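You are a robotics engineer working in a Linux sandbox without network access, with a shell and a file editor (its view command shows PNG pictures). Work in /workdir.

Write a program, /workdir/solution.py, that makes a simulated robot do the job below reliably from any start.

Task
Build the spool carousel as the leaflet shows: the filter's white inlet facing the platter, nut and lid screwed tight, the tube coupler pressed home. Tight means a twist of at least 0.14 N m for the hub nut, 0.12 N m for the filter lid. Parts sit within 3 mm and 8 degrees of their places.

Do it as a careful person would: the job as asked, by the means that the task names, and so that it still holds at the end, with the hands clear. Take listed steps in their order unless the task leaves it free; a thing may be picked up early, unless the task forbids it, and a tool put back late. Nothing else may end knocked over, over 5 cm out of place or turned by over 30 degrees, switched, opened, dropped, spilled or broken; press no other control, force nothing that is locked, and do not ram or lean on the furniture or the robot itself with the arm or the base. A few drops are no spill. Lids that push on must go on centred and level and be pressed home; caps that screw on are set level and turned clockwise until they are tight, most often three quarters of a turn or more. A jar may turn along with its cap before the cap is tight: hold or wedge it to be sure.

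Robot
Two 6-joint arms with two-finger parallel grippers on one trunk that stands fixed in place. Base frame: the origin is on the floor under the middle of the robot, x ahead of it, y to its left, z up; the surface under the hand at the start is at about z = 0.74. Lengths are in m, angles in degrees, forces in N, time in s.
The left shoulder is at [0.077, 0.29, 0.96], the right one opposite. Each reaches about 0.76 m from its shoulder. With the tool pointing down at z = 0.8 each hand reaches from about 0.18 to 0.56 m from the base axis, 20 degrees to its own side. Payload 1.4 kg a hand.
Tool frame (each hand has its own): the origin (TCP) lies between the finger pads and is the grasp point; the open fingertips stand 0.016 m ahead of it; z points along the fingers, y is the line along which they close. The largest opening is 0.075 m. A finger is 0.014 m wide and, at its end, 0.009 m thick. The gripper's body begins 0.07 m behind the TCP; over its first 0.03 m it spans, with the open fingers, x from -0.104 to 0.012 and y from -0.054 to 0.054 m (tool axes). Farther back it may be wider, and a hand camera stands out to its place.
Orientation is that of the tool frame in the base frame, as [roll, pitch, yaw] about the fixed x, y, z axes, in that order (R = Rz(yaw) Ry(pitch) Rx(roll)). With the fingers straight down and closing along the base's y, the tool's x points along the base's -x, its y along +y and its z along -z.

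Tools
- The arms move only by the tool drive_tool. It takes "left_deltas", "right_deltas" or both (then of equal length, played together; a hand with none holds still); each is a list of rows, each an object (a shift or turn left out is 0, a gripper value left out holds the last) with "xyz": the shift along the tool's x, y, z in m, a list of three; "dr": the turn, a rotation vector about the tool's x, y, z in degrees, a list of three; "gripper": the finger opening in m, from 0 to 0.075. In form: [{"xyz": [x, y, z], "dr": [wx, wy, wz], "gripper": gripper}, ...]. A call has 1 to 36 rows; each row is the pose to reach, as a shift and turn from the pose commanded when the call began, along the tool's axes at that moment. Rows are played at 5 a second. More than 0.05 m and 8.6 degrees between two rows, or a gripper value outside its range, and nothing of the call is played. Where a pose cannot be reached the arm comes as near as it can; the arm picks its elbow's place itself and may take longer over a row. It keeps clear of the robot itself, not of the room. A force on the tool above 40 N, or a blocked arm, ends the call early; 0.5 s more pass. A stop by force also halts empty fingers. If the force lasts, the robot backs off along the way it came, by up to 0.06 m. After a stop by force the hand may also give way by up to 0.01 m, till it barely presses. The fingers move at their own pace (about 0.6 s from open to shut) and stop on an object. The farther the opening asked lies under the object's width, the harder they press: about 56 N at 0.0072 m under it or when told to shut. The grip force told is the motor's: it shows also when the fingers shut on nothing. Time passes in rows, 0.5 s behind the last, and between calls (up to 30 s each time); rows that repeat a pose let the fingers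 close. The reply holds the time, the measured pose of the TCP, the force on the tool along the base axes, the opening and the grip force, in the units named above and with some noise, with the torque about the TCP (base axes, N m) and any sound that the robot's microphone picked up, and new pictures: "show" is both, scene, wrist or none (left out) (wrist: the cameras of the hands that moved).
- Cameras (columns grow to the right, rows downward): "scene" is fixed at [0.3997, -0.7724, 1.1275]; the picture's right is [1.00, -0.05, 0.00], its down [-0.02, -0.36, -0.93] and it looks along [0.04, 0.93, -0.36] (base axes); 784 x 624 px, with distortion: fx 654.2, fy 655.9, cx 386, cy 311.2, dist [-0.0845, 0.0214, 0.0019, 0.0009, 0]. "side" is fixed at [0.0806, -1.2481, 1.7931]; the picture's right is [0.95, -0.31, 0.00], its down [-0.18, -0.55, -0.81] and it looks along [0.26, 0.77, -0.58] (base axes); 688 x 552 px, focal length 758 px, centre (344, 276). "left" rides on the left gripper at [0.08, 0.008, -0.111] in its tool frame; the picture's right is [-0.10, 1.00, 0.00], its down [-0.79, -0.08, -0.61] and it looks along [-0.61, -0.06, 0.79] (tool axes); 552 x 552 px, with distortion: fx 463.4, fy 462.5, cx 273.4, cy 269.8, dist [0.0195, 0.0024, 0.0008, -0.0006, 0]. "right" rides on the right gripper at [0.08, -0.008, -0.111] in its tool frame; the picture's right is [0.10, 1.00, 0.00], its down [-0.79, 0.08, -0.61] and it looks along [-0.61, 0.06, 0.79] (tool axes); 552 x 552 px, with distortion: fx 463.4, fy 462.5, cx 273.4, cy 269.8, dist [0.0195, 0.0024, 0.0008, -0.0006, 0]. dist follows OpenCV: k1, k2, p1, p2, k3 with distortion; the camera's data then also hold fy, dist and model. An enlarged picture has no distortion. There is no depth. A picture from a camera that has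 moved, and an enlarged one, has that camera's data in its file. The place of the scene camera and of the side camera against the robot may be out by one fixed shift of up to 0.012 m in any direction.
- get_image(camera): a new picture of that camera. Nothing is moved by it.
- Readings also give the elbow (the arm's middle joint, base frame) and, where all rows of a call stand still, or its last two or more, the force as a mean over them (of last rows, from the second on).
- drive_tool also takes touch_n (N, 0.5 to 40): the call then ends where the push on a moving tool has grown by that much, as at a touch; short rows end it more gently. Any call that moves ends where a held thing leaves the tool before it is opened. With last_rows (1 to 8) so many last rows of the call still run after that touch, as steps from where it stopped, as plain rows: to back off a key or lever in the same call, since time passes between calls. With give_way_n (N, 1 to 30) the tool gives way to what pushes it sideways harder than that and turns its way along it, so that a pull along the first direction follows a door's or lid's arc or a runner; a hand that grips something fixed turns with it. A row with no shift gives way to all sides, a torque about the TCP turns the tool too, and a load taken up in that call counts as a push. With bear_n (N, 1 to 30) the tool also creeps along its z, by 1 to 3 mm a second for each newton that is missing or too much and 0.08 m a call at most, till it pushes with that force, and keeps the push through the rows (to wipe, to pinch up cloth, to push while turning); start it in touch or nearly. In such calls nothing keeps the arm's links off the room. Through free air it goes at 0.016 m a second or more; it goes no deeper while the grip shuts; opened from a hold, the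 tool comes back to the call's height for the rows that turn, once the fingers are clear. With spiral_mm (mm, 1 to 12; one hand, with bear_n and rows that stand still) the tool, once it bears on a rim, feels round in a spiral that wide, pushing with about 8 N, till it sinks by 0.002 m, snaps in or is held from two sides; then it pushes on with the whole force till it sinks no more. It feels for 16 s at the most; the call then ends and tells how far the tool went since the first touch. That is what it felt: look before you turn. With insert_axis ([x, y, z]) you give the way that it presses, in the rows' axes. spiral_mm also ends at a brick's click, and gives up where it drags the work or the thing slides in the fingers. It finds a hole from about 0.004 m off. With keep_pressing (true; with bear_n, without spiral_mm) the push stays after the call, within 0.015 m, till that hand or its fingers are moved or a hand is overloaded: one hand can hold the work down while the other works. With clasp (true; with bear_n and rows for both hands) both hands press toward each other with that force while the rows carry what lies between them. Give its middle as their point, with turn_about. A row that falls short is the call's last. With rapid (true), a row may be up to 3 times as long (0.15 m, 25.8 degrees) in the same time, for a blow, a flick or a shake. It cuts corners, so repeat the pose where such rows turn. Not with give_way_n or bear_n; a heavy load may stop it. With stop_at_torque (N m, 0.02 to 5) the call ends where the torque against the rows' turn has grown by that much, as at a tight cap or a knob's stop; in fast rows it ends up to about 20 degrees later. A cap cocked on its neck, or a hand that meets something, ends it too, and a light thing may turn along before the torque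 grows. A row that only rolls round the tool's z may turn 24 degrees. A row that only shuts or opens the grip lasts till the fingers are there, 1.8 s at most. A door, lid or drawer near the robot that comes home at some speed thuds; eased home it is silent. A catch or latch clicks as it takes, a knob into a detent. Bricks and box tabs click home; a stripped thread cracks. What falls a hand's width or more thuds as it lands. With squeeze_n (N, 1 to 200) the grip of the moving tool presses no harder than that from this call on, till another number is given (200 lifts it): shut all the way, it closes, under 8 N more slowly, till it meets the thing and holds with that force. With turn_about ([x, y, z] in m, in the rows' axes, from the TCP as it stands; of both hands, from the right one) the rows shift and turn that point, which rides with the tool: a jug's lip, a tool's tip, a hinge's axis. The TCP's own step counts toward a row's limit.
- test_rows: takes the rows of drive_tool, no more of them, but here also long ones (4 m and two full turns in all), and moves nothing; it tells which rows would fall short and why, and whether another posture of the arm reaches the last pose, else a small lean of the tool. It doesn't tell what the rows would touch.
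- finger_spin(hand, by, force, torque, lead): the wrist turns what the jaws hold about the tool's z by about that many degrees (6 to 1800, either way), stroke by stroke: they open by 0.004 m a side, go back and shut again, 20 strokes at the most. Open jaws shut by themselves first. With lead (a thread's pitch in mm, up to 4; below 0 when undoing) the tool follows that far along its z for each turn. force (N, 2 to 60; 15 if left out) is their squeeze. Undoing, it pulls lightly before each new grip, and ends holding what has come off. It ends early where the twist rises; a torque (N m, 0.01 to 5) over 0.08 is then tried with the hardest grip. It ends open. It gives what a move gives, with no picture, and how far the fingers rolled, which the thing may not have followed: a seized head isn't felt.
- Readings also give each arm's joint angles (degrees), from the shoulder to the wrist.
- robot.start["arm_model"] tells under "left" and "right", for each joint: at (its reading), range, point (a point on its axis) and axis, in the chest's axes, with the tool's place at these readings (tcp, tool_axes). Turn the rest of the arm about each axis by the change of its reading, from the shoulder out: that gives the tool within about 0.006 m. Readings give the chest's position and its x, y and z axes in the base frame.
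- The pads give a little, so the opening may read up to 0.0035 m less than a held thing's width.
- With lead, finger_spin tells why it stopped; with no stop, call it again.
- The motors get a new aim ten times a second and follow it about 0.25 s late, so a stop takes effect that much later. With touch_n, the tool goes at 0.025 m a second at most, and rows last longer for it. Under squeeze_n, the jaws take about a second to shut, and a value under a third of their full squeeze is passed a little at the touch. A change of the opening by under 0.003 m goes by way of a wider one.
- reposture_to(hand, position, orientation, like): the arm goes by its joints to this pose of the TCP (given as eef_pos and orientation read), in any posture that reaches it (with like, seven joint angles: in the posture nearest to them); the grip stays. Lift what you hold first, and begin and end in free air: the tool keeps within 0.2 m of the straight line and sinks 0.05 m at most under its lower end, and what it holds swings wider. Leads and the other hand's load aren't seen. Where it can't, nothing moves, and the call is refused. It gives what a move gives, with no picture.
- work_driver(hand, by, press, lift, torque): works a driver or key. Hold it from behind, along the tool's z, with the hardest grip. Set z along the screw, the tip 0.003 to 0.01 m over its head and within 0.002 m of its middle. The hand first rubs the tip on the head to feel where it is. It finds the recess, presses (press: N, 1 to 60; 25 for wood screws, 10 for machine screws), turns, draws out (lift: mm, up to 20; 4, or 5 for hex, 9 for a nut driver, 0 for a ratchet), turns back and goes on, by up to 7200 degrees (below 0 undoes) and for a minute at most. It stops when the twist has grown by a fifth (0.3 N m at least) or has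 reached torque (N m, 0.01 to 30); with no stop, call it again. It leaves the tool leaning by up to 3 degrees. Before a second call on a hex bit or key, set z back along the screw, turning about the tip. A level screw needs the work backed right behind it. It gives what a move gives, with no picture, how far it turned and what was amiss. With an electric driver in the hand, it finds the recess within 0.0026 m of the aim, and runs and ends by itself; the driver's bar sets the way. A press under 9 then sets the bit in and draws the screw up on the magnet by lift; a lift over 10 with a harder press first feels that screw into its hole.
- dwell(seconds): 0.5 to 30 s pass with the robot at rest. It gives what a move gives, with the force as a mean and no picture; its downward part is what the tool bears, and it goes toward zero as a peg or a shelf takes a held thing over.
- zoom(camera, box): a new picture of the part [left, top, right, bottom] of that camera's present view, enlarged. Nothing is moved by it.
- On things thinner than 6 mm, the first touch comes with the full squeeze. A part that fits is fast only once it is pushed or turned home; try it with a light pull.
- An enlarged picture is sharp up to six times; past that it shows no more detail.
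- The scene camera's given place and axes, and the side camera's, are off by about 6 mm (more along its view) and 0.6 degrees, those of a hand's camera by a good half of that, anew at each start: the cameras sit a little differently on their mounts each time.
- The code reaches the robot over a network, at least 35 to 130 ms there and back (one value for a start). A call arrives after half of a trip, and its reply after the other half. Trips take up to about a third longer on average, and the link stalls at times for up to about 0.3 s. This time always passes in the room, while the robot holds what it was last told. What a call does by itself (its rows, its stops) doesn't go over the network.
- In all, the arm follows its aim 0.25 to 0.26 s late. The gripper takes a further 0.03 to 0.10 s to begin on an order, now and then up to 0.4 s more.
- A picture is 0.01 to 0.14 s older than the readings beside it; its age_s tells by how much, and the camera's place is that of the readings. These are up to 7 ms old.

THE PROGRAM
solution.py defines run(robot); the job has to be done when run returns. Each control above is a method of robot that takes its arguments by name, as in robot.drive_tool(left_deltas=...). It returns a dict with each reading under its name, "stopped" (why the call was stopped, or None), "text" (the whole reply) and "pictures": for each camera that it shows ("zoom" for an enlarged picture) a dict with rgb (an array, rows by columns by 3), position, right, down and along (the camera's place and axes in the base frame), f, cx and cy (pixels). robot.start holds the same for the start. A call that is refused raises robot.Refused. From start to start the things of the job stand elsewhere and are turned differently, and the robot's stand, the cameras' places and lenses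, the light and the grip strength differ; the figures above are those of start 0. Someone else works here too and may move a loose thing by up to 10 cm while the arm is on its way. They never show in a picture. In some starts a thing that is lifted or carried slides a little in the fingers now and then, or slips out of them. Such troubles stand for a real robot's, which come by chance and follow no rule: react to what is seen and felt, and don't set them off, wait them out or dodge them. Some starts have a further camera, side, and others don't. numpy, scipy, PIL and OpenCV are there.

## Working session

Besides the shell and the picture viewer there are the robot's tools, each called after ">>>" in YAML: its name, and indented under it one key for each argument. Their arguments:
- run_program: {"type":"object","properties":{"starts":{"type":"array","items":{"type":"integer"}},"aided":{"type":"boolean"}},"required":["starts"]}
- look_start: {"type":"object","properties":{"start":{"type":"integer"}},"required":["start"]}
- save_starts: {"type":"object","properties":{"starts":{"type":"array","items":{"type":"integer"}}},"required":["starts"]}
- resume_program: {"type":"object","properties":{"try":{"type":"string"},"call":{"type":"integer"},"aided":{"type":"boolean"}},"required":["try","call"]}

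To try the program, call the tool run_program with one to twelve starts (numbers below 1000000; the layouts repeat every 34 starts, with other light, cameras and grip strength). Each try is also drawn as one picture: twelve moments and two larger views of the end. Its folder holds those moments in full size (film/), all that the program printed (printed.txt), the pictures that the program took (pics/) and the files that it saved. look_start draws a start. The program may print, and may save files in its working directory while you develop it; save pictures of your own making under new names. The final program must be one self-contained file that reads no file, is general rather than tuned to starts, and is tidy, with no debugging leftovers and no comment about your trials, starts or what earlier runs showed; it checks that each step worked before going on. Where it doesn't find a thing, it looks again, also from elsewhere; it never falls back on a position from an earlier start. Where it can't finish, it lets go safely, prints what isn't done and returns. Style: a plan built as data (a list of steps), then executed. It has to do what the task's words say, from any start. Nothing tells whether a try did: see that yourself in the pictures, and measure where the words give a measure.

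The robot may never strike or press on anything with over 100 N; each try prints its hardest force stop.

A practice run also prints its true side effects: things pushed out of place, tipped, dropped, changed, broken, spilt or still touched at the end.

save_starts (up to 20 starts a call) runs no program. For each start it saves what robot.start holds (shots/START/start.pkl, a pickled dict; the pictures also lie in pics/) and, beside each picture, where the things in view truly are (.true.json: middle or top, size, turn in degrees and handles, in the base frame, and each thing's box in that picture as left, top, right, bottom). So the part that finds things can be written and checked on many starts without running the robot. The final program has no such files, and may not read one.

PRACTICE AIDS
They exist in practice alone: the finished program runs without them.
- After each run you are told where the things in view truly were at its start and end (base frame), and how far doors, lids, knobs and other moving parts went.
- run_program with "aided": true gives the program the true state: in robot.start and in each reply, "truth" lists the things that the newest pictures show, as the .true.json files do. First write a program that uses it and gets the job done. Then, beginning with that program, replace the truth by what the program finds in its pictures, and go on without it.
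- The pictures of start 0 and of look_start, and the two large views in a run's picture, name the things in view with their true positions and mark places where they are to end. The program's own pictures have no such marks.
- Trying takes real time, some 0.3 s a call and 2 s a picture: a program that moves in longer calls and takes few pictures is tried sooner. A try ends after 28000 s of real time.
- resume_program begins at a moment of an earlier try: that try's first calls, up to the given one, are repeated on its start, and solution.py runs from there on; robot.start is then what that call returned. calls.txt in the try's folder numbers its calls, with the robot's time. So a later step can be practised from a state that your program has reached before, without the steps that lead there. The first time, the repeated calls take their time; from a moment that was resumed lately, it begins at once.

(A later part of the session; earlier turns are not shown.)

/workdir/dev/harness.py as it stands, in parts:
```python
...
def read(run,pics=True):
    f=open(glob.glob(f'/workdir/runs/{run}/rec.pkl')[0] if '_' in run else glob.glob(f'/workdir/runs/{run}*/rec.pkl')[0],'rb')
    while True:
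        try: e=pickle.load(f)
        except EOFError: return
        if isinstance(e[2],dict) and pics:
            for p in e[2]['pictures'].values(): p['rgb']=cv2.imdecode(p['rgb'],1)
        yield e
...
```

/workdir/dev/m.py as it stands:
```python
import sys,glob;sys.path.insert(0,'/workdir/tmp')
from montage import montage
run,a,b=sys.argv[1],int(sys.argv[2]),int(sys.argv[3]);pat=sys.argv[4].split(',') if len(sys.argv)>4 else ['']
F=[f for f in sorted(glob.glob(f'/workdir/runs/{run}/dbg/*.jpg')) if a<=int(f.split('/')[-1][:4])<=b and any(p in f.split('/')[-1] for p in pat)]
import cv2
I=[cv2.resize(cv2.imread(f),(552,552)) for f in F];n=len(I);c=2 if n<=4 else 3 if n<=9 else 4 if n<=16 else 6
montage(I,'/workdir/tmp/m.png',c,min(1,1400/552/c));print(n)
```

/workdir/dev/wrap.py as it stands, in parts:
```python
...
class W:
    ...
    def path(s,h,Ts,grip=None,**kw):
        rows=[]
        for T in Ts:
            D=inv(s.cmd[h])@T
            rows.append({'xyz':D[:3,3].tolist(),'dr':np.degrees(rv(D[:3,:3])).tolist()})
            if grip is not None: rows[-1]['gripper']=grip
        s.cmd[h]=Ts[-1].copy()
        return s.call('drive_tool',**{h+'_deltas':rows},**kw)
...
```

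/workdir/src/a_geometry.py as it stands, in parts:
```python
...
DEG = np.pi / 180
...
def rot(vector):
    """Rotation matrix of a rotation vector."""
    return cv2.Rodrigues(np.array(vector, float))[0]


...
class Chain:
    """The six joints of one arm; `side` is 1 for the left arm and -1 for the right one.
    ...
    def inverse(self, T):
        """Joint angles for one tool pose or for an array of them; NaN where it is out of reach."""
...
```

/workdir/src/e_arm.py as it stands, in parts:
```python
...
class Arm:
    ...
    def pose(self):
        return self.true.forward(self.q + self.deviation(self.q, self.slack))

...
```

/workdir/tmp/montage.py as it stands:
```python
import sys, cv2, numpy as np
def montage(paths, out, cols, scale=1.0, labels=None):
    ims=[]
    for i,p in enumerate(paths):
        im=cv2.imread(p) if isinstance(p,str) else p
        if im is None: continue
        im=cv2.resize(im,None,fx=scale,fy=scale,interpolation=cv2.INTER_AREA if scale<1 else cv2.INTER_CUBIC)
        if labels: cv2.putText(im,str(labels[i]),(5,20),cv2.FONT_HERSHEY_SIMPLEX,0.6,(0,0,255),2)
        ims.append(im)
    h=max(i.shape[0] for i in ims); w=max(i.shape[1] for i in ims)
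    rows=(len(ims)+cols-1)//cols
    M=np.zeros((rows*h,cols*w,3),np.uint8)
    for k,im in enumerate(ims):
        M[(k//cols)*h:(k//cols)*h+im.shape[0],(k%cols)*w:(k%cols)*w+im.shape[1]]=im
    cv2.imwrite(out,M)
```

```bash
cd /workdir && awk '/CHECKPOINT step 7/{f=1} f' runs/019_start3/log.txt | cut -c1-200
```

```text
[197] CHECKPOINT step 7 t 409.1 real 550
[197] platter left 0.15 at 459 467 766 yaw 0 pitch -5 
[200]   measure platter 0.81 0.97 419 (0.0 0.1 0.2 | 0.1 -0.1 -0.7)
[200]   grasp 0.15 at 459 466 766 yaw -2 pitch -5
[203]   measure platter 0.82 0.96 403 (0.3 -0.1 -0.0 | 0.0 -0.0 -0.3)
[203]   grasp 0.15 at 460 466 766 yaw -2 pitch -5
[206]   down [ 0.05 -0.83 -0.54]
[207]   shut 33.0 21.7 [-1.29 -1.35 -1.45]
[208]   put 0.13 at 357 130 855 yaw -27 pitch -5
[209]   base 0.79 113 (-0.5 1.9 -0.6 | -0.2 0.1 0.2) z -1.0
[210]   held 0.78 355 (1.8 -0.2 1.1 | -0.0 -0.5 0.0)
[210]   line up [ 1.32 -3.32 64.07]
[214]   settled [-0.45  0.52 44.81]
[215]   base 0.85 160 (0.1 0.0 0.6 | 0.2 -0.0 0.0) z -0.4
[216]   held 0.74 341 (0.2 -0.1 0.0 | -0.2 0.1 0.0)
[216]   before [-0.45  0.42 44.26]
[218]   entered [-0.71 -0.19 -5.4 ] [0.3 0.7 0.5]
[219]   down [ 0.8  -0.07  0.21] [1.  0.  0.5] left joints allow a turn about the tool's z of: [120.0, -120.0]
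[222]   base 0.86 224 (1.0 -0.6 0.4 | -0.1 -0.0 0.0) z 0.0
[223]   measure platter 0.77 0.96 393 (-0.4 0.5 0.0 | -0.1 0.1 -2.0)
[225] CHECKPOINT step 8 t 455.8 real 604
[225] adapter right 2.66 at 417 -109 757 yaw 33 pitch -10 
[228]   measure adapter 0.80 0.99 224 (-0.2 0.0 0.3 | 0.1 0.2 0.1)
[228]   grasp 2.61 at 418 -109 758 yaw 31 pitch -10
[231]   measure adapter 0.82 0.99 221 (0.4 -0.9 -0.3 | 0.1 0.1 1.5)
[231]   grasp 2.65 at 418 -110 757 yaw 32 pitch -10
[232]   down [-0.14  0.46  0.32]
[233]   shut 50.0 21.1 [-0.46  0.5  -0.44]
[234]   put 2.31 at 355 133 835 yaw -197 pitch -10
[235]   base 0.72 159 (-1.6 1.6 -0.2 | -0.1 0.0 -0.0) z -0.2
[236]   held 0.80 201 (1.7 -0.2 1.3 | 0.1 0.3 -0.1)
[237]   measure platter 0.57 0.97 255 (-0.2 0.4 0.1 | 0.1 0.3 -0.1)
[237]   line up [ 1.02 -3.81 46.92]
[240]   settled [ 0.05 -0.12 26.48]
[241]   base 0.71 85 (1.2 -0.8 -0.2 | -0.1 0.1 -0.1) z -0.4
[242]   held 0.81 201 (-0.1 0.1 0.2 | -0.1 -0.1 -0.0)
[243]   measure platter 0.54 0.92 278 (-0.1 -0.2 0.1 | 0.0 -0.1 0.1)
[243]   before [-1.    0.72 26.75]
[245]   entered [-0.04  0.21 -6.68] [0.2 1.3 1.1]
[246]   down [-0.38 -0.09 -0.29] [-1.3 -0.2  1.4] right joints allow a turn about the tool's z of: [30.0, -10.0]
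[249]   base 0.73 146 (-0.7 0.5 1.0 | 0.1 -0.1 0.0) z 0.6
[250]   measure adapter 0.91 0.97 145 (-0.3 -0.7 -1.0 | -0.0 -0.3 1.0)
[252] CHECKPOINT step 9 t 496.7 real 662
[252] bearing left 3.08 at 537 265 774 yaw -1 pitch 5 
[255]   measure bearing 0.87 0.98 136 (1.8 0.2 -1.9 | 0.1 -0.0 0.6)
[255]   grasp 3.09 at 539 264 773 yaw -1 pitch 6
[258]   measure bearing 0.96 0.98 135 (0.0 -0.2 -0.5 | -0.0 0.0 -1.7)
[258]   grasp 3.08 at 539 264 772 yaw -2 pitch 5
[260]   down [-0.77 -0.07 -0.24]
[261]   shut 20.9 21.2 [-1.55  0.15 -0.93]
[262]   put 3.31 at 354 134 848 yaw -27 pitch 5
[263]   base 0.82 214 (0.6 -0.9 -1.2 | 0.1 0.0 0.0) z -0.6
[264]   held 0.82 122 (1.4 -0.1 0.5 | -0.0 -0.3 -0.0)
[264]   line up [ 0.34 -1.31 48.25]
[268]   settled [ 1.09 -0.56 28.31]
[269]   base 0.80 199 (0.8 -0.9 0.3 | 0.0 -0.1 0.0) z -0.3
[270]   held 0.91 122 (-0.4 -0.0 0.6 | 0.2 0.1 0.0)
[270]   before [ 0.    0.53 28.6 ]
[272]   entered [ 0.12  0.57 -6.08] [-0.6  0.5  1.7]
[273]   down [0.16 0.58 7.53] [ 0.1 -0.3  2.6] left joints allow a turn about the tool's z of: [120.0, -120.0]
[276]   base 0.83 208 (0.4 -0.1 -0.1 | -0.0 -0.1 -0.0) z -0.4
[277]   measure bearing 0.97 0.97 85 (0.4 0.3 -0.6 | -0.6 -0.5 -0.7)
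[279] CHECKPOINT step 10 t 542.9 real 729
[279] washer left 3.19 at 541 209 767 yaw 66 pitch -0 
[281]   measure washer 0.87 0.99 44 (0.2 -0.1 1.0 | -0.5 0.0 2.6)
[281]   grasp 3.21 at 541 208 766 yaw 69 pitch -1
[284]   measure washer 0.85 0.94 50 (0.1 2.3 0.3 | -0.2 0.1 0.8)
[284]   grasp 3.23 at 541 211 766 yaw 70 pitch -1
[286]   down [ 0.28 -0.3   1.94]
[287]   shut 18.8 21.4 [ 0.59 -0.6  -0.4 ]
[288]   put 1.16 at 357 132 844 yaw -27 pitch 0
[289]   base 0.86 211 (-1.0 0.2 -0.8 | 0.0 0.2 -0.0) z -1.2
[290]   held 0.75 51 (1.4 -0.5 1.6 | -0.4 -0.9 -0.2)
[290]   line up [ 2.86 -1.24 41.69]
[292]   settled [ 0.75  0.06 21.98]
[293]   base 0.82 202 (0.5 -0.2 0.5 | 0.1 -0.2 0.2) z -0.7
[294]   held 0.78 50 (-0.4 0.3 -0.1 | -0.1 -1.4 -0.0)
[294]   before [ 0.19  0.7  21.47]
[296]   entered [-0.    0.49 -3.79] [-3.6  3.1  1.8]
[297]   down [-0.49  0.59 11.57] [-1.2  0.2  5.3] left joints allow a turn about the tool's z of: [120.0, -120.0]
[300]   base 0.86 210 (-0.3 0.1 0.8 | -0.1 0.1 -0.2) z 0.1
[301]   measure washer 0.56 0.14 47 (-0.5 -0.4 -0.3 | 0.3 0.4 0.0)
[303] CHECKPOINT step 11 t 580.7 real 788
[304] CHECKPOINT step 12 t 581.9 real 789
[304] post left 0.97 at 540 148 817 yaw -270 pitch -5 
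[306]   measure post 0.83 0.99 72 (-0.3 -0.0 0.6 | 0.2 0.2 -0.3)
[306]   grasp 0.90 at 540 151 817 yaw 89 pitch -4
[309]   measure post 0.77 0.98 72 (-0.1 -0.5 -0.1 | -0.5 0.3 -2.8)
[309]   grasp 0.92 at 540 151 817 yaw 86 pitch -5
[312]   down [-0.31  0.79  0.71]
[313]   shut 11.3 22.8 [-0.24  1.01 -3.85]
[314]   put 0.28 at 366 12 863 yaw 3 pitch -5
[315]   base 0.91 147 (-1.0 0.8 -0.7 | -0.1 0.1 0.2) z -0.6
[316]   held 0.78 72 (0.9 -0.2 1.1 | 0.1 -0.7 -0.5)
[316]   line up [ 0.03 -0.11 41.61]
[318]   settled [ 0.7  -0.14 24.03]
[319]   base 0.81 139 (-0.4 -0.1 0.2 | 0.0 -0.0 0.0) z -0.5
[320]   held 0.78 73 (-0.5 -0.0 0.9 | -0.1 -0.6 -0.1)
[320]   before [ 0.48 -0.14 24.82]
[322]   entered [-2.07  1.5  -6.2 ] [-1.8  1.2  1.6]
[323]   down [-1.84  0.56 12.67] [ 4.4 -2.6  7.5] left joints allow a turn about the tool's z of: [160.0, -70.0]
[324]   press 0.5 [-1.33  1.56 12.67] [-1.8  1.   6.6] left joints allow a turn about the tool's z of: [160.0, -70.0]
[325]   press 1 [-1.08  1.76 10.9 ] [-3.6  3.1 13.8] left joints allow a turn about the tool's z of: [160.0, -70.0]
[326]   press 1 [-0.63  1.53 11.09] [-4.7  2.9 14. ] left joints allow a turn about the tool's z of: [160.0, -70.0]
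[327]   press 0 [-1.8   0.82 13.82] [ 3.6 -4.1  0.7] left joints allow a turn about the tool's z of: [160.0, -70.0]
[330]   base 0.90 141 (0.0 -0.5 0.8 | -0.1 -0.0 -0.1) z 0.3
[331]   measure post 0.32 0.28 68 (-0.3 1.2 -0.6 | 0.4 2.6 1.2)
[333] CHECKPOINT step 13 t 625.6 real 858
[333] housing right 0.52 at 313 -154 771 yaw 74 pitch -10 
[336]   measure housing 0.81 0.99 216 (-0.3 -0.2 0.7 | -0.1 0.2 0.4)
[336]   grasp 0.52 at 313 -154 771 yaw 73 pitch -10
[339]   measure housing 0.89 0.99 215 (0.4 -0.8 0.0 | -0.0 0.0 -0.3)
[339]   grasp 0.52 at 313 -155 771 yaw 73 pitch -10
[340]   down [ 0.84  0.44 -0.12]
[341]   shut 30.8 27.1 [ 1.16  0.6  -0.32]
[342]   put 0.43 at 365 10 881 yaw -46 pitch -10
[343]   base 0.71 154 (0.5 -1.4 -0.7 | 0.1 0.0 -0.1) z -0.4
[344]   held 0.64 181 (-0.8 -0.5 0.2 | 0.4 0.2 0.8)
[344]   line up [ 1.12  2.36 35.79]
[346]   settled [ 0.07  0.66 19.3 ]
[347]   base 0.78 158 (-0.5 -0.3 -0.5 | 0.0 -0.0 0.1) z -0.8
[348]   held 0.69 181 (-0.1 -0.0 -0.2 | -0.0 -0.1 -0.2)
[348]   before [ 0.36  1.06 19.63]
[350]   entered [ 0.58 -0.41 -6.71] [1.1 1.2 1.3]
[351]   down [-0.38  0.   -2.11] [1.4 0.8 0.6] right joints allow a turn about the tool's z of: [30.0, -210.0]
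[352]   press 0.5 [ -2.61 -13.09 -24.16] [-0.8 -0.6  1.4] right joints allow a turn about the tool's z of: [30.0, -210.0]
[353]   press 1 [ -9.6  -31.05 -59.51] [-1.3  1.   2.2] right joints allow a turn about the tool's z of: [30.0, -210.0]
[354]   press 1 [-10.85 -29.05 -63.28] [-2.2 -5.9 18.1] right joints allow a turn about the tool's z of: [30.0, -210.0]
[355]   press 0 [ -7.65 -18.58 -60.35] [-2.  -5.2  3.8] right joints allow a turn about the tool's z of: [30.0, -210.0]
[358]   base 0.76 145 (-2.5 1.5 0.9 | -0.0 -0.1 0.2) z 0.1
[359]   measure housing 0.09 0.01 193 (3.2 0.8 0.7 | -0.1 -0.1 -0.0)
[361] CHECKPOINT step 14 t 668.7 real 915
[361] felt left 2.55 at 345 -94 765 yaw -59 pitch 5 
[364]   measure felt 0.97 0.99 62 (-0.0 0.1 0.5 | 0.2 0.4 2.7)
[364]   grasp 2.58 at 346 -95 765 yaw -59 pitch 5
[367]   measure felt 1.00 0.99 62 (0.1 0.4 -0.1 | 0.1 0.2 -1.2)
[367]   grasp 2.60 at 347 -95 764 yaw -60 pitch 4
[370]   down [-0.3  -0.52  1.14]
[371]   shut 18.5 21.3 [-0.56 -0.46 -3.48]
[372]   put 1.53 at 360 12 900 yaw -46 pitch 5
[373]   base 0.90 143 (2.9 1.3 -0.8 | -0.1 0.1 -0.1) z -0.7
[374]   held 0.05 38 (-1.3 -0.3 -0.7 | 0.1 -0.7 0.0)
[374]   measure housing 0.06 0.07 171 (-1.1 1.5 0.0 | 0.0 0.0 -0.2)
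[374]   line up [-2.18 -1.01 40.83]
[375]   settled [-0.04 -0.25 26.46]
[376]   base 0.88 151 (-0.2 -0.1 -0.2 | 0.0 0.0 0.1) z -0.9
[377]   held 0.27 44 (2.1 1.1 0.4 | -0.1 0.6 0.0)
[377]   measure housing 0.02 0.00 138 (-0.9 1.6 0.0 | -0.0 0.0 -0.4)
[377]   before [ 0.04 -0.09 26.74]
[379]   entered [ 0.4  -0.31 -4.46] [-0.2  0.2  1.2]
[380]   down [ 0.31 -0.16 12.46] [ 1.  -0.8  1.2] left joints allow a turn about the tool's z of: [120.0, -120.0]
[383]   base 0.86 144 (0.6 -0.8 0.9 | -0.0 -0.1 -0.1) z -0.0
[384]   measure felt 0.00 0.00 24 (-0.9 -4.1 0.0 | 0.0 0.0 0.0)
[386] CHECKPOINT step 15 t 708.2 real 956
```

```bash
cd /workdir && export OMP_NUM_THREADS=1 && python3 dev/m.py 019_start3 286 332 && sed -n 96,125p runs/019_start0/log.txt
```

```text
18
[133]   entered [-0.54 -1.28 -1.74] [0.4 0.8 1.6]
[134]   down [1.71 2.98 6.42] [-1.4 -2.1 -1. ] right joints allow a turn about the tool's z of: [50.0, -30.0]
[137]   base 0.88 134 (0.2 -0.7 -0.1 | -0.1 0.0 -0.1) z 0.5
[138]   measure ball 0.97 1.00 40 (1.1 0.9 -1.0 | -0.3 -0.4 -0.0)
[140] CHECKPOINT step 4 t 318.3 real 442
[140] ball right 3.35 at 448 -148 760 yaw 20 pitch -5 
[142]   measure ball 0.31 1.00 40 (0.0 5.0 -1.2 | -0.0 0.0 -0.0)
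[142]   grasp 3.42 at 447 -143 759 yaw 20 pitch -5
[145]   measure ball 1.00 1.00 40 (1.7 -2.1 0.0 | 0.0 0.0 -0.0)
[145]   grasp 3.40 at 449 -145 759 yaw 20 pitch -5
[146]   down [0.01 0.92 0.81]
[147]   shut 17.5 21.7 [-1.84  0.04 -1.96]
[148]   put 2.56 at 324 57 837 yaw -222 pitch -5
[149]   base 0.92 144 (-0.6 0.2 -1.1 | 0.0 -0.0 0.0) z -0.6
[150]   held 0.89 27 (1.8 -0.3 1.7 | 0.1 0.7 -0.0)
[151]   measure cage 0.81 0.98 729 (0.2 0.1 -0.1 | -0.0 0.0 -0.5)
[151]   line up [ 0.09  2.5  72.55]
[155]   settled [-0.89 -1.59  6.31]
[155]   before [-0.89 -1.59  6.31]
[157]   entered [-1.22 -1.9   0.74] [0.1 0.2 3.5]
[158]   felt round [-0.85 -1.08  1.17] [1.3 4.2 2.3]
[160]   base 0.88 122 (0.9 0.3 1.1 | 0.0 -0.1 -0.1) z 0.5
[161]   held 0.95 27 (-0.7 0.2 0.7 | -0.1 -0.2 -0.0)
[162]   measure cage 0.77 0.99 649 (0.0 0.1 -0.1 | -0.0 0.1 -0.5)
[162]   line up [-0.14 -0.63 15.74]
[164]   settled [-0.43  0.48 10.2 ]
[164]   before [-0.43  0.48 10.2 ]
[166]   entered [-1.26 -1.59  0.58] [-0.2 -0.5  2.7]
[167]   felt round [-1.09 -1.02  0.89] [-1.   0.9  3.8]
[169]   base 0.87 121 (-0.2 0.2 -0.2 | -0.0 0.1 0.1) z 0.3
```

View /workdir/tmp/m.png

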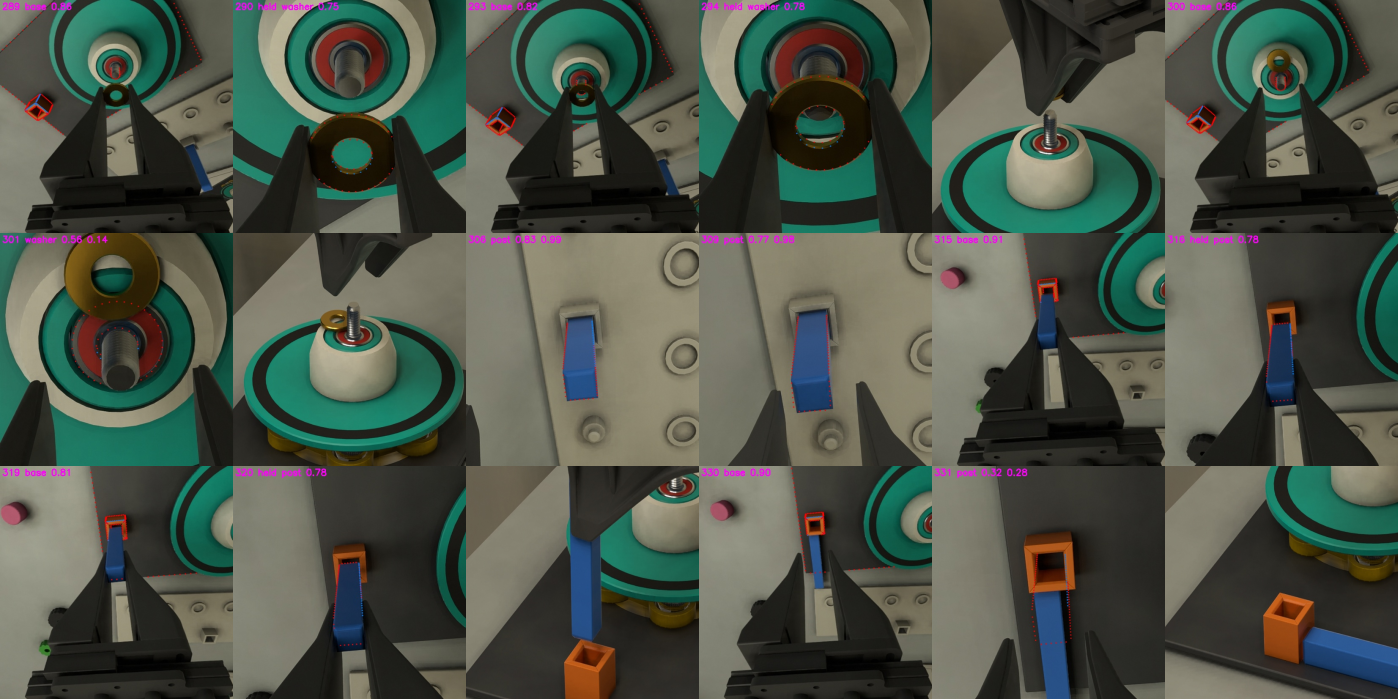

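```bash
cd /workdir && ls runs/019_start3/dbg | sed -n '/^029[0-9]/p;/^03[12][0-9]/p' | tr '\n' ' ' && python3 - <<'E'
import cv2,glob,sys
sys.path.insert(0,'tmp')
from montage import montage
d='runs/019_start3/dbg/'
F=glob.glob(d+'0294*held*')+glob.glob(d+'029[45]_side*')+glob.glob(d+'0320*held*')+glob.glob(d+'032[01]_side*')
I=[cv2.resize(cv2.imread(f),(650,650)) for f in F]
montage(I,'tmp/m.png',2,1)
E
```

```text
0290_080_held.jpg 0293_081_base.jpg 0294_082_held.jpg 0295_side.jpg 0315_087_base.jpg 0316_088_held.jpg 0319_089_base.jpg 0320_090_held.jpg 0321_side.jpg 
```

View /workdir/tmp/m.png

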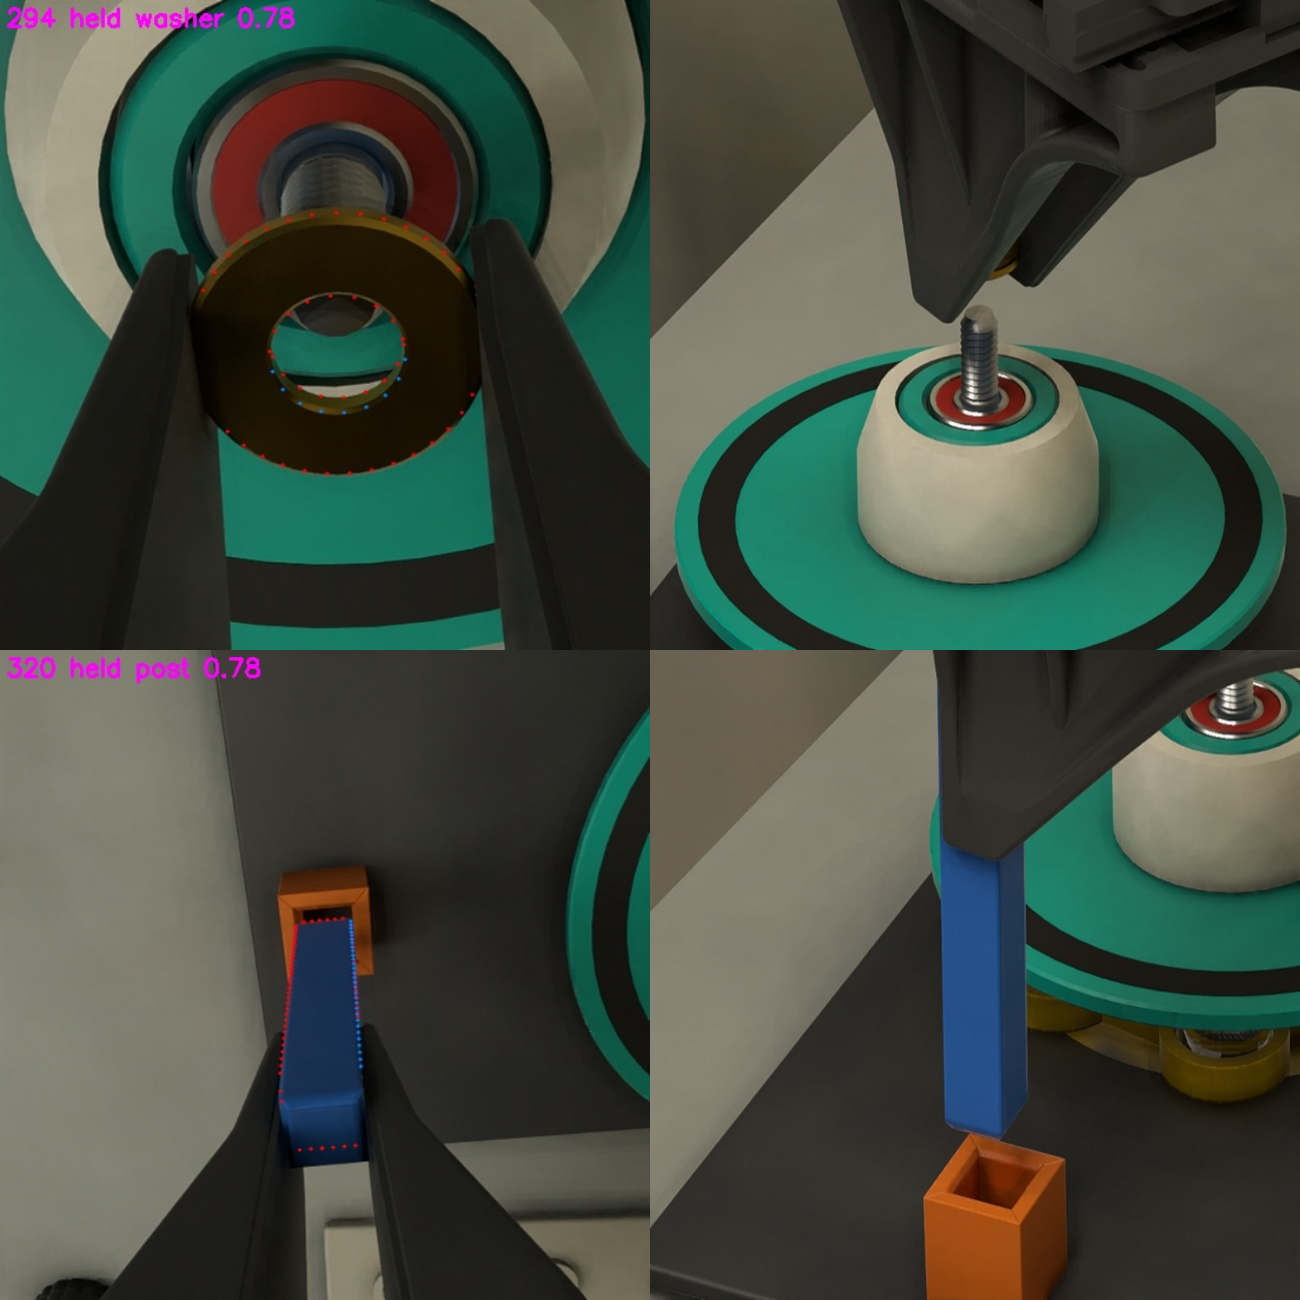

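```bash
cd /workdir && export OMP_NUM_THREADS=1 && cat dev/sv1.py dev/harness.py && python3 dev/sv1.py 019_start3 310 314; grep -h -B1 "shut" runs/019_start*/log.txt | grep -v "^--" | paste - - | cut -c1-120
```

```text
from lib import *
run=sys.argv[1];a,b=int(sys.argv[2]),int(sys.argv[3])
R=Replay(run);ch={'left':Chain(1),'right':Chain(-1)};aim={};q={}
def Q(h,r): return ch[h].inverse(pose(Rotation.from_euler('xyz',r[h+'_orientation'],degrees=True).as_matrix(),r[h+'_eef_pos']))
for i,(nm,kw,r) in enumerate(read(run,False)):
    if nm=='reposture_to': aim[kw['hand']]=pose(Rotation.from_euler('xyz',kw['orientation'],degrees=True).as_matrix(),kw['position']);q[kw['hand']]=Q(kw['hand'],r)
    if nm=='drive_tool':
        h='left' if 'left_deltas' in kw else 'right';rows=kw[h+'_deltas'];c0=ch[h].inverse(aim[h])
        aim[h]=aim[h]@pose(rot(np.array(rows[-1]['dr'])*DEG),rows[-1]['xyz']);c=ch[h].inverse(aim[h]);n=Q(h,r)
        f=lambda v:' '.join('%5.2f'%x for x in np.clip(v/DEG,-9.99,9.99))
        if a<=i<=b: print(i,'%2d'%len(rows),'dcmd',f(c-c0),' dq',f(n-q[h]),' lag',f(c-n))
        q[h]=n
"""development-only wrapper: records every call so that a run can be replayed offline"""
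import pickle,time,os,json,glob,cv2,numpy as np
class Rec:
    def __init__(s,robot):
        s._r=robot;s.start=robot.start;s.Refused=robot.Refused;s.n=0;s.f=open('rec.pkl','wb');s.real=0;s._dump(('start',{},robot.start))
    def _dump(s,e):
        r=e[2]
        if isinstance(r,dict):
            r=dict(r);r['pictures']={k:dict(p,rgb=cv2.imencode('.png',np.asarray(p['rgb']),[cv2.IMWRITE_PNG_COMPRESSION,1])[1]) for k,p in r.get('pictures',{}).items()}
        pickle.dump((e[0],e[1],r),s.f);s.f.flush()
    def __getattr__(s,name):
        if name.startswith('_'): raise AttributeError(name)
        def call(**kw):
            t=time.time()
            try: r=getattr(s._r,name)(**kw)
            except s.Refused as e: s._dump((name,kw,str(e)));raise
            s.real+=time.time()-t;s.n+=1;s._dump((name,kw,r));return r
        return call
def read(run,pics=True):
    f=open(glob.glob(f'/workdir/runs/{run}/rec.pkl')[0] if '_' in run else glob.glob(f'/workdir/runs/{run}*/rec.pkl')[0],'rb')
    while True:
        try: e=pickle.load(f)
        except EOFError: return
        if isinstance(e[2],dict) and pics:
            for p in e[2]['pictures'].values(): p['rgb']=cv2.imdecode(p['rgb'],1)
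        yield e
class End(BaseException): pass
class Replay:
    class Refused(Exception): pass
    def __init__(s,run,upto=10**9,skip=0):
        s.it=read(run);s.start=next(s.it)[2];s.n=0;s.upto=upto;s.real=0
        for _ in range(skip): e=next(s.it);s.n+=1
    def __getattr__(s,name):
        if name.startswith('_'): raise AttributeError(name)
        def call(**kw):
            e=next(s.it,None)
            if e is None or s.n>=s.upto: raise End('end')
            if e[0]!=name: raise End(f'diverged at {s.n+1}: {name} vs {e[0]}')
            if isinstance(e[2],str): raise s.Refused(e[2])
            s.n+=1;return e[2]
        return call
310  6 dcmd -0.49  2.57  1.69 -3.86 -1.33 -3.00  dq -0.47  2.23  2.01 -4.18 -0.60 -3.25  lag -0.08  1.12 -0.04 -0.03 -0.28 -0.26
311  5 dcmd  0.82  0.03 -0.01 -0.00  0.29  0.25  dq  0.61  0.12 -0.40  0.19  0.11  0.12  lag  0.13  1.03  0.35 -0.23 -0.11 -0.13
312  5 dcmd -0.83 -0.00  0.00 -0.00  0.11  0.12  dq -0.48 -0.12  0.39 -0.17 -0.01  0.02  lag -0.22  1.15 -0.04 -0.06  0.01 -0.02
313  1 dcmd  0.00 -0.00  0.00 -0.00  0.00 -0.00  dq -0.03  0.74 -0.32 -0.03 -0.04  0.04  lag -0.19  0.41  0.28 -0.03  0.06 -0.06
314  6 dcmd  0.83 -3.10 -6.54  7.47 -0.05  0.05  dq  0.35 -1.53 -6.30  7.53  0.03 -0.03  lag  0.29 -1.16  0.05 -0.10 -0.03  0.02
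[47]   down [-0.79 -0.22 -0.79]	[48]   shut 22.8 21.5 [-1.57 -0.05 -1.98]
[73]   down [-0.51 -0.06  1.58]	[74]   shut 17.3 21.5 [-2.4  -0.36 -2.19]
[96]   down [ 0.39 -0.15  1.22]	[97]   shut 17.5 21.7 [ 0.81  0.27 -1.95]
[122]   down [0.42 0.46 0.27]	[123]   shut 17.4 20.9 [-0.49  0.15 -1.44]
[146]   down [0.01 0.92 0.81]	[147]   shut 17.5 21.7 [-1.84  0.04 -1.96]
[45]   down [-0.78  0.09  0.99]	[46]   shut 22.5 25.3 [-1.29 -0.06  0.09]
[69]   down [-0.24  0.1   0.04]	[70]   shut 17.5 25.8 [-0.05  0.24 -0.48]
[93]   down [-0.67  0.04 -0.62]	[94]   shut 17.3 26.0 [-1.39  0.63 -2.09]
[45]   down [-0.02 -0.31  0.56]	[46]   shut 22.7 21.2 [-0.44 -0.22 -0.35]
[67]   down [ 0.08 -0.6  -0.29]	[68]   shut 17.4 20.9 [-0.26 -0.01 -0.47]
[91]   down [ 0.37 -0.42  0.56]	[92]   shut 17.1 21.5 [-0.28 -0.03 -0.15]
[112]   down [ 0.24  0.16 -0.66]	[113]   shut 17.4 21.2 [ 0.06  0.19 -1.37]
[136]   down [ 0.39  0.57 -0.38]	[137]   shut 17.4 20.8 [ 0.37  0.38 -0.38]
[158]   down [-0.12  0.8   0.15]	[159]   shut 17.3 20.8 [-1.43  2.54 -2.58]
[181]   down [ 0.73 -0.21  1.43]	[182]   shut 17.3 21.2 [3.04 0.72 1.9 ]
[206]   down [ 0.05 -0.83 -0.54]	[207]   shut 33.0 21.7 [-1.29 -1.35 -1.45]
[232]   down [-0.14  0.46  0.32]	[233]   shut 50.0 21.1 [-0.46  0.5  -0.44]
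[260]   down [-0.77 -0.07 -0.24]	[261]   shut 20.9 21.2 [-1.55  0.15 -0.93]
[286]   down [ 0.28 -0.3   1.94]	[287]   shut 18.8 21.4 [ 0.59 -0.6  -0.4 ]
[312]   down [-0.31  0.79  0.71]	[313]   shut 11.3 22.8 [-0.24  1.01 -3.85]
[340]   down [ 0.84  0.44 -0.12]	[341]   shut 30.8 27.1 [ 1.16  0.6  -0.32]
[370]   down [-0.3  -0.52  1.14]	[371]   shut 18.5 21.3 [-0.56 -0.46 -3.48]
[45]   down [-0.89 -0.7  -0.61]	[46]   shut 22.8 21.0 [-0.68 -1.11 -1.07]
[74]   down [-0.94 -0.32 -0.06]	[75]   shut 17.4 21.0 [-1.97 -0.51 -1.68]
[99]   down [ 0.47 -1.16  2.81]	[100]   shut 17.8 21.2 [1.82 0.84 2.31]
[122]   down [ 0.03 -0.92  0.31]	[123]   shut 17.5 20.8 [-0.29 -1.13 -0.19]
[147]   down [-0.06 -1.01 -1.28]	[148]   shut 17.5 20.9 [-0.45 -1.09 -3.19]
[200]   down [-0.84 -0.55 -0.38]	[201]   shut 17.4 21.6 [-0.4  -0.76 -1.55]
[232]   down [-0.61  0.5  -1.63]	[233]   shut 17.4 20.8 [ 0.13  1.71 -1.31]
```

```bash
cd /workdir && export OMP_NUM_THREADS=1 && cat > dev/sv4.py <<'E'
from lib import *
ch={'left':Chain(1),'right':Chain(-1)}
def Q(h,r): return ch[h].inverse(pose(Rotation.from_euler('xyz',r[h+'_orientation'],degrees=True).as_matrix(),r[h+'_eef_pos']))
f=lambda v:' '.join('%5.2f'%x for x in np.clip(v/DEG,-9.99,9.99))
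for run in sys.argv[1:]:
  aim={};last=None
  for i,(nm,kw,r) in enumerate(read(run,False)):
    if nm=='reposture_to': aim[kw['hand']]=pose(Rotation.from_euler('xyz',kw['orientation'],degrees=True).as_matrix(),kw['position'])
    if nm=='drive_tool':
        h='left' if 'left_deltas' in kw else 'right';rows=kw[h+'_deltas'];c0=ch[h].inverse(aim[h])
        aim[h]=aim[h]@pose(rot(np.array(rows[-1]['dr'])*DEG),rows[-1]['xyz']);c=ch[h].inverse(aim[h]);n=Q(h,r)
        if np.linalg.norm(rows[-1]['xyz'])<1e-5:
            q=Q(h,last);print(i,h[0],'w %2.0f>%2.0f'%(last[h+'_grip_width']*1e3,r[h+'_grip_width']*1e3),'dt %.1f'%(r['t']-last['t']),'lag0',f(c-q),' dq',f(n-q),'dp',(np.array(r[h+'_eef_pos'])-last[h+'_eef_pos'])*1e3,r[h+'_wrist_force'])
    if isinstance(r,dict) and 'left_eef_pos' in r: last=r
E
cd dev && python3 sv4.py 019_start3
```

```text
42 l w 75>35 dt 3.5 lag0 -0.34  0.74  0.04 -0.07 -0.33 -0.36  dq -0.02 -0.01  0.01 -0.01  0.00 -0.02 dp [-0.1  0.1  0. ] [-0.8, -0.9, 2.0]
46 l w 35>23 dt 1.4 lag0 -0.05  0.76  0.27 -0.36  0.57  0.04  dq  0.02  0.01  0.24 -0.35  0.09  0.02 dp [-0.4  0.  -0.9] [1.1, 0.2, 3.0]
57 l w 23>32 dt 1.1 lag0  0.12  0.13 -0.26  0.04 -0.00 -0.00  dq  0.01  0.03 -0.05  0.02 -0.00  0.01 dp [ 0.1 -0.1  0. ] [-1.8, 0.4, -0.8]
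64 l w 75>30 dt 3.6 lag0  0.16  1.17 -0.13 -0.00 -0.28 -0.25  dq -0.01  0.45  0.00 -0.05 -0.17 -0.23 dp [-0.6  0.8 -3.5] [0.8, 0.4, 1.4]
68 l w 30>17 dt 1.7 lag0  0.23  0.74  0.50 -0.26  0.07 -0.12  dq -0.02 -0.02  0.09  0.06 -0.06 -0.13 dp [-0.2  0.7 -0.2] [-0.7, 3.2, 2.5]
78 l w 17>28 dt 1.2 lag0 -0.07 -0.08  0.00 -0.28  0.01  0.03  dq -0.08 -0.08  0.15 -0.28  0.00  0.02 dp [ 0.6  0.3 -0.1] [2.0, -1.4, 0.5]
85 l w 75>30 dt 3.8 lag0  0.27  0.84  0.14  0.04 -0.42  0.47  dq  0.04  0.30  0.32  0.17 -0.20  0.40 dp [-2.8  0.9 -3.5] [-6.1, 5.0, 0.3]
92 l w 30>17 dt 1.4 lag0  0.05  1.04 -0.01  0.13 -0.05 -0.06  dq  0.12  0.18 -0.14  0.28 -0.02 -0.03 dp [-1.6 -0.2 -0.8] [-8.7, 6.9, 3.2]
102 l w 17>27 dt 1.3 lag0 -0.07 -0.17 -0.24  0.06 -0.05 -0.05  dq -0.09 -0.01 -0.02 -0.01 -0.10  0.01 dp [0.3 0.2 0.1] [1.0, 0.1, -0.3]
109 l w 75>29 dt 3.8 lag0  0.24  0.77  0.75 -0.69  0.43 -0.43  dq  0.05  0.18  0.99 -0.81  0.11 -0.18 dp [-2.   1.4 -5.4] [0.9, -1.2, 0.6]
113 l w 29>17 dt 1.4 lag0  0.35  0.62  0.58 -0.37  0.52  0.05  dq  0.08  0.19 -0.13  0.15  0.10  0.03 dp [-0.5 -0.1 -0.8] [-1.0, 1.9, 1.1]
124 l w 17>28 dt 1.4 lag0 -0.11 -0.17 -0.06 -0.02 -0.07  0.01  dq -0.08 -0.03  0.03  0.00 -0.00  0.02 dp [0.1 0.4 0.1] [-0.1, -0.4, -0.5]
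132 r w 75>30 dt 3.8 lag0  0.07  1.15 -1.18 -0.03  0.41  0.13  dq  0.01  0.32 -0.54 -0.08  0.29  0.11 dp [ 2.4  0.1 -0.7] [-9.5, -3.8, 0.9]
137 r w 30>17 dt 1.5 lag0 -0.11  0.78  0.37 -0.29  0.02 -0.00  dq -0.05  0.08 -0.14  0.15  0.01 -0.05 dp [ 0.  -0.4  0. ] [5.0, 0.6, 0.9]
147 r w 17>27 dt 1.3 lag0 -0.09 -0.19  0.03 -0.07  0.04 -0.06  dq  0.05 -0.02  0.01  0.10  0.10 -0.04 dp [-0.3 -0.2  0.2] [1.2, 4.2, 0.4]
155 l w 75>30 dt 3.6 lag0  0.24  1.06 -0.62 -0.15  0.40 -0.59  dq  0.10  0.61 -1.05  0.32  0.17 -0.52 dp [ 2.  -1.9 -0.3] [-0.6, 2.1, 0.5]
159 l w 30>17 dt 1.4 lag0 -0.21  1.08 -0.11  0.12  0.40 -0.01  dq  0.02  0.26  0.21 -0.00  0.26  0.00 dp [-1.4  1.5 -2.8] [-7.2, 3.3, 0.9]
169 l w 17>27 dt 1.3 lag0 -0.08 -0.13  0.09 -0.13  0.09  0.01  dq  0.02 -0.04  0.04 -0.00 -0.00  0.02 dp [-0.2  0.   0.1] [0.0, 0.6, 0.2]
177 r w 75>31 dt 3.4 lag0  0.12  0.95 -0.99  0.48  0.42 -0.49  dq -0.00  0.16 -0.35  0.21 -0.02 -0.29 dp [0.3 0.3 0.1] [-1.8, -1.5, 0.5]
182 r w 30>17 dt 1.5 lag0 -0.04  1.06  0.15 -0.04 -0.16  0.08  dq -0.12 -0.25  0.51 -1.04  0.10 -0.01 dp [2.6 0.3 0.6] [7.3, 7.8, 1.9]
193 r w 17>28 dt 1.3 lag0 -0.10 -0.35  0.12  0.11 -0.04  0.02  dq -0.10 -0.05  0.01  0.32 -0.09 -0.01 dp [-0.3 -1.1  0.5] [-2.6, -2.0, -0.4]
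201 l w 74>45 dt 3.6 lag0 -0.18  0.86 -0.71  0.22  0.41 -0.16  dq -0.04  0.26 -0.33 -0.05  0.06  0.05 dp [ 0.9  0.8 -0.8] [-3.6, -1.6, 0.3]
207 l w 45>33 dt 1.5 lag0  0.23  1.17 -0.43  0.50  0.08 -0.01  dq -0.04  0.17 -0.01  0.29 -0.03 -0.03 dp [-1.7 -0.3 -0.9] [-6.1, -1.5, 1.7]
221 l w 33>42 dt 1.2 lag0  0.04 -0.15 -0.20  0.06  0.10  0.04  dq  0.08  0.04 -0.11  0.06  0.09  0.08 dp [ 0.1 -0.4  0.1] [-1.6, 1.3, -1.3]
229 r w 75>62 dt 1.9 lag0  0.35  0.74 -0.37 -0.10  0.61  0.26  dq  0.08  0.48 -0.78  0.30  0.00 -0.02 dp [ 1.   1.2 -0.6] [-5.6, -2.8, 0.4]
233 r w 62>50 dt 1.5 lag0  0.27  0.79  0.53 -0.43  0.34 -0.34  dq  0.18  0.13 -0.03 -0.00  0.11 -0.02 dp [-0.7  0.7 -0.8] [6.0, 2.4, 2.0]
248 r w 50>59 dt 1.2 lag0  0.02 -0.21  0.26 -0.42  0.01 -0.03  dq  0.05 -0.06  0.24 -0.38 -0.03  0.02 dp [-0.2  0.7 -0.5] [0.0, -1.0, 0.0]
256 l w 75>33 dt 3.8 lag0  0.10  0.94 -1.11  0.41  0.37  0.02  dq -0.01  0.08 -0.19 -0.19 -0.08 -0.01 dp [ 1.5 -0.3  0.1] [-4.5, 0.2, -0.9]
261 l w 33>21 dt 1.6 lag0  0.12  1.17 -0.68  0.52  0.09  0.03  dq  0.07  0.14 -0.08  0.24  0.10  0.07 dp [-1.1 -0.3 -0.8] [-2.1, 0.0, 2.4]
275 l w 21>30 dt 1.2 lag0  0.15 -0.07 -0.17  0.17  0.02 -0.04  dq -0.01 -0.07  0.10 -0.13  0.00 -0.01 dp [0.1 0.  0. ] [-0.1, -0.3, 0.9]
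282 l w 75>31 dt 3.8 lag0  0.06  0.76  0.01 -0.01 -0.15  0.19  dq  0.06  0.88 -0.59  0.15 -0.06 -0.04 dp [-0.5 -0.6 -4.8] [4.6, -0.2, 0.7]
287 l w 31>19 dt 1.6 lag0  0.17  1.10  0.12 -0.12 -0.02 -0.03  dq  0.04  0.46 -0.36 -0.01  0.03  0.04 dp [ 0.3 -0.3 -2.4] [7.1, 0.9, 2.7]
299 l w 19>28 dt 1.2 lag0 -0.05  0.04 -0.01 -0.25 -0.08  0.06  dq  0.04 -0.07  0.12 -0.15 -0.10  0.04 dp [-0.2 -0.5 -0.1] [-1.7, 1.1, -1.1]
307 l w 75>23 dt 4.2 lag0 -0.28  1.03 -1.06  0.46 -0.44  0.36  dq -0.01 -0.01  0.01 -0.09  0.02 -0.01 dp [0.4 0.1 0.1] [-5.2, 0.6, -1.0]
313 l w 23>11 dt 1.6 lag0 -0.22  1.15 -0.04 -0.06  0.01 -0.02  dq -0.03  0.74 -0.32 -0.03 -0.04  0.04 dp [-0.1  0.2 -4.8] [-0.7, -0.8, 1.2]
329 l w 11>20 dt 1.1 lag0 -0.00  0.03 -0.30  0.01 -0.02  0.02  dq  0.05  0.05 -0.03 -0.17 -0.01  0.06 dp [ 0.3 -0.8 -0.4] [-6.1, 4.3, 0.1]
337 r w 75>43 dt 3.1 lag0  0.43  0.42  0.39 -0.29  0.51 -0.32  dq  0.10  0.04  0.19 -0.26  0.04 -0.40 dp [-0.1  0.1 -0.9] [-1.3, -0.2, 0.3]
341 r w 43>31 dt 1.5 lag0 -0.26  0.42  0.52 -0.38 -0.07  0.34  dq -0.03  0.01 -0.00 -0.10 -0.05 -0.04 dp [ 0.3  0.2 -0.2] [0.3, 1.3, 2.6]
357 r w 31>40 dt 1.2 lag0  0.12 -0.02 -0.03 -0.43 -0.25  0.13  dq  0.03  0.01  0.02 -0.22 -0.02 -0.04 dp [ 0.4  0.6 -0.2] [2.0, 1.5, -0.2]
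365 l w 75>31 dt 3.5 lag0  0.32  0.86 -0.40 -0.10  0.39  0.07  dq  0.13  0.51 -0.97  0.44  0.20  0.03 dp [ 0.2 -1.3 -0.1] [-2.4, 3.8, -0.2]
371 l w 31>18 dt 1.6 lag0 -0.12  0.95  0.13 -0.21 -0.19 -0.03  dq -0.09  0.57 -0.02 -0.44 -0.10 -0.09 dp [ 0.5  0.3 -4.8] [4.7, -7.6, -0.4]
382 l w 18>28 dt 1.2 lag0 -0.00 -0.00 -0.30  0.11 -0.00 -0.02  dq -0.02  0.07 -0.14 -0.02 -0.01 -0.02 dp [ 0.6 -0.4  0.1] [-1.4, 0.5, -0.3]
```

```bash
cd /workdir && export OMP_NUM_THREADS=1 && cat dev/lib.py && python3 dev/m.py 019_start3 279 290 && ls runs/019_start3 runs/019_start3/pics | head -30
```

```text
"""loads the src files into one namespace (development only)"""
import glob,os,sys,pickle,time
sys.path.insert(0,'/workdir/tmp')
from montage import montage
for _f in sorted(glob.glob('/workdir/src/[a-y]_*.py')):
    exec(compile(open(_f).read(),_f,'exec'),globals())
np.set_printoptions(precision=2,suppress=True,linewidth=190)
def overlay(view,items,sc=1.0,box=None,r=1):
    im=cv2.resize(view.rgb[:,:,::-1].copy(),None,fx=sc,fy=sc,interpolation=cv2.INTER_CUBIC)
    for k,it in enumerate(items):
        shape,T=it[:2];P,D,w=outline(view,shape,T,it[2] if len(it)>2 else ())
        if len(P)==0: continue
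        for p,x in zip(view.project(apply(T,P)),w):
            cv2.circle(im,tuple(int(round(v*8)) for v in (p+.5)*sc-.5),8*r,[(0,0,255),(255,0,255),(0,255,0)][k%3] if x>.9 else (255,128,0),-1,cv2.LINE_AA,3)
    if box is not None:
        c=(view.project(box[0])*sc).astype(int);h=int(box[1]/view.pixel_size(box[0])*sc)
        im=cv2.getRectSubPix(im,(2*h,2*h),tuple(map(float,c)));im=cv2.resize(im,(box[2],box[2]),interpolation=cv2.INTER_AREA)
    return im
from harness import *
def load_run(run):
    """calibrated arms and all wrist views of a run"""
    out=pickle.load(open(f'/workdir/runs/{run}/out.pkl','rb'));R=Replay(run)
    A={h:Arm(R,h,s) for h,s in(('left',1),('right',-1))}
    for h,a in A.items(): a.mount=out[h]['mount'];a.white=out[h]['white'];a.adjust(out[h]['errors'])
    V={}
    for i,(nm,kw,r) in enumerate(read(run)):
        if nm in('drive_tool','reposture_to') and isinstance(r,dict):
            h=kw.get('hand') or ('left' if 'left_deltas' in kw else 'right');a=A[h];a.take(r)
            if h in r['pictures']: V[i]=a.look();V[i].who=h
    for h,a in A.items():
        balance_white(a,[v for v in V.values() if v.who==h][:8])
    for i,v in V.items(): V[i]=A[v.who].view(*v.source);V[i].who=v.who
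    return out,A,V
import json,re
NAMES={'ball cage':'cage','spool platter':'platter','ball bearing':'bearing','brass washer':'washer','filter post':'post','hub adapter':'adapter','filter housing':'housing','hub nut':'nut','felt wiper':'felt','steel ball':'ball','carousel base':'base'}
def truth(run,base):
    """true start poses, carried into the frame in which the base is at `base`"""
    s=int(re.search(r'start(\d+)',run).group(1))%34
    th=json.load(open(f'/workdir/shots/{s}/pics/000_scene.true.json'))['things']
    P=[(NAMES.get(t['name'],t['name']),pose(rot(UP*t['yaw']*DEG),[*t['centre'][:2],t['foot_top_z'][0]]),t) for t in th]
    G=base@inv(P[0][1]@at(-34))
    return [(n,G@T,t) for n,T,t in P[1:]]
def mosaic(V,h=0,xr=(.8,.1),yr=(.62,-.62),px=.001):
    X,Y=np.meshgrid(np.arange(*xr,-px),np.arange(*yr,-px),indexing='ij');P=np.stack([X,Y,0*X+TABLE+h],-1)
    acc=np.zeros(P.shape);best=np.zeros(X.shape)
    for v in V:
        uv=v.project(P);ok=cv2.resize(v.shows(P[::5,::5].reshape(-1,3)).reshape(P[::5,::5].shape[:2]).astype(np.uint8),X.shape[::-1],interpolation=cv2.INTER_NEAREST)>0
        w=ok/(.1+np.linalg.norm(P[...,:2]-v.eye[:2],axis=-1));m=w>best;best[m]=w[m];acc[m]=v.sample(v.balanced,uv)[m]
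    return np.clip(acc[:,:,::-1]*1.1,0,255).astype(np.uint8)
4
runs/019_start3:
calls.txt
dbg
film
film.png
fits.pkl
log.txt
pics
printed.txt
rec.pkl
solution.py

runs/019_start3/pics:
000_left.json
000_left.png
000_right.json
000_right.png
000_scene.json
000_scene.png
000_side.json
000_side.png
006_left.json
006_left.png
007_left.json
007_left.png
008_left.json
008_left.png
010_left.json
010_left.png
011_left.json
```

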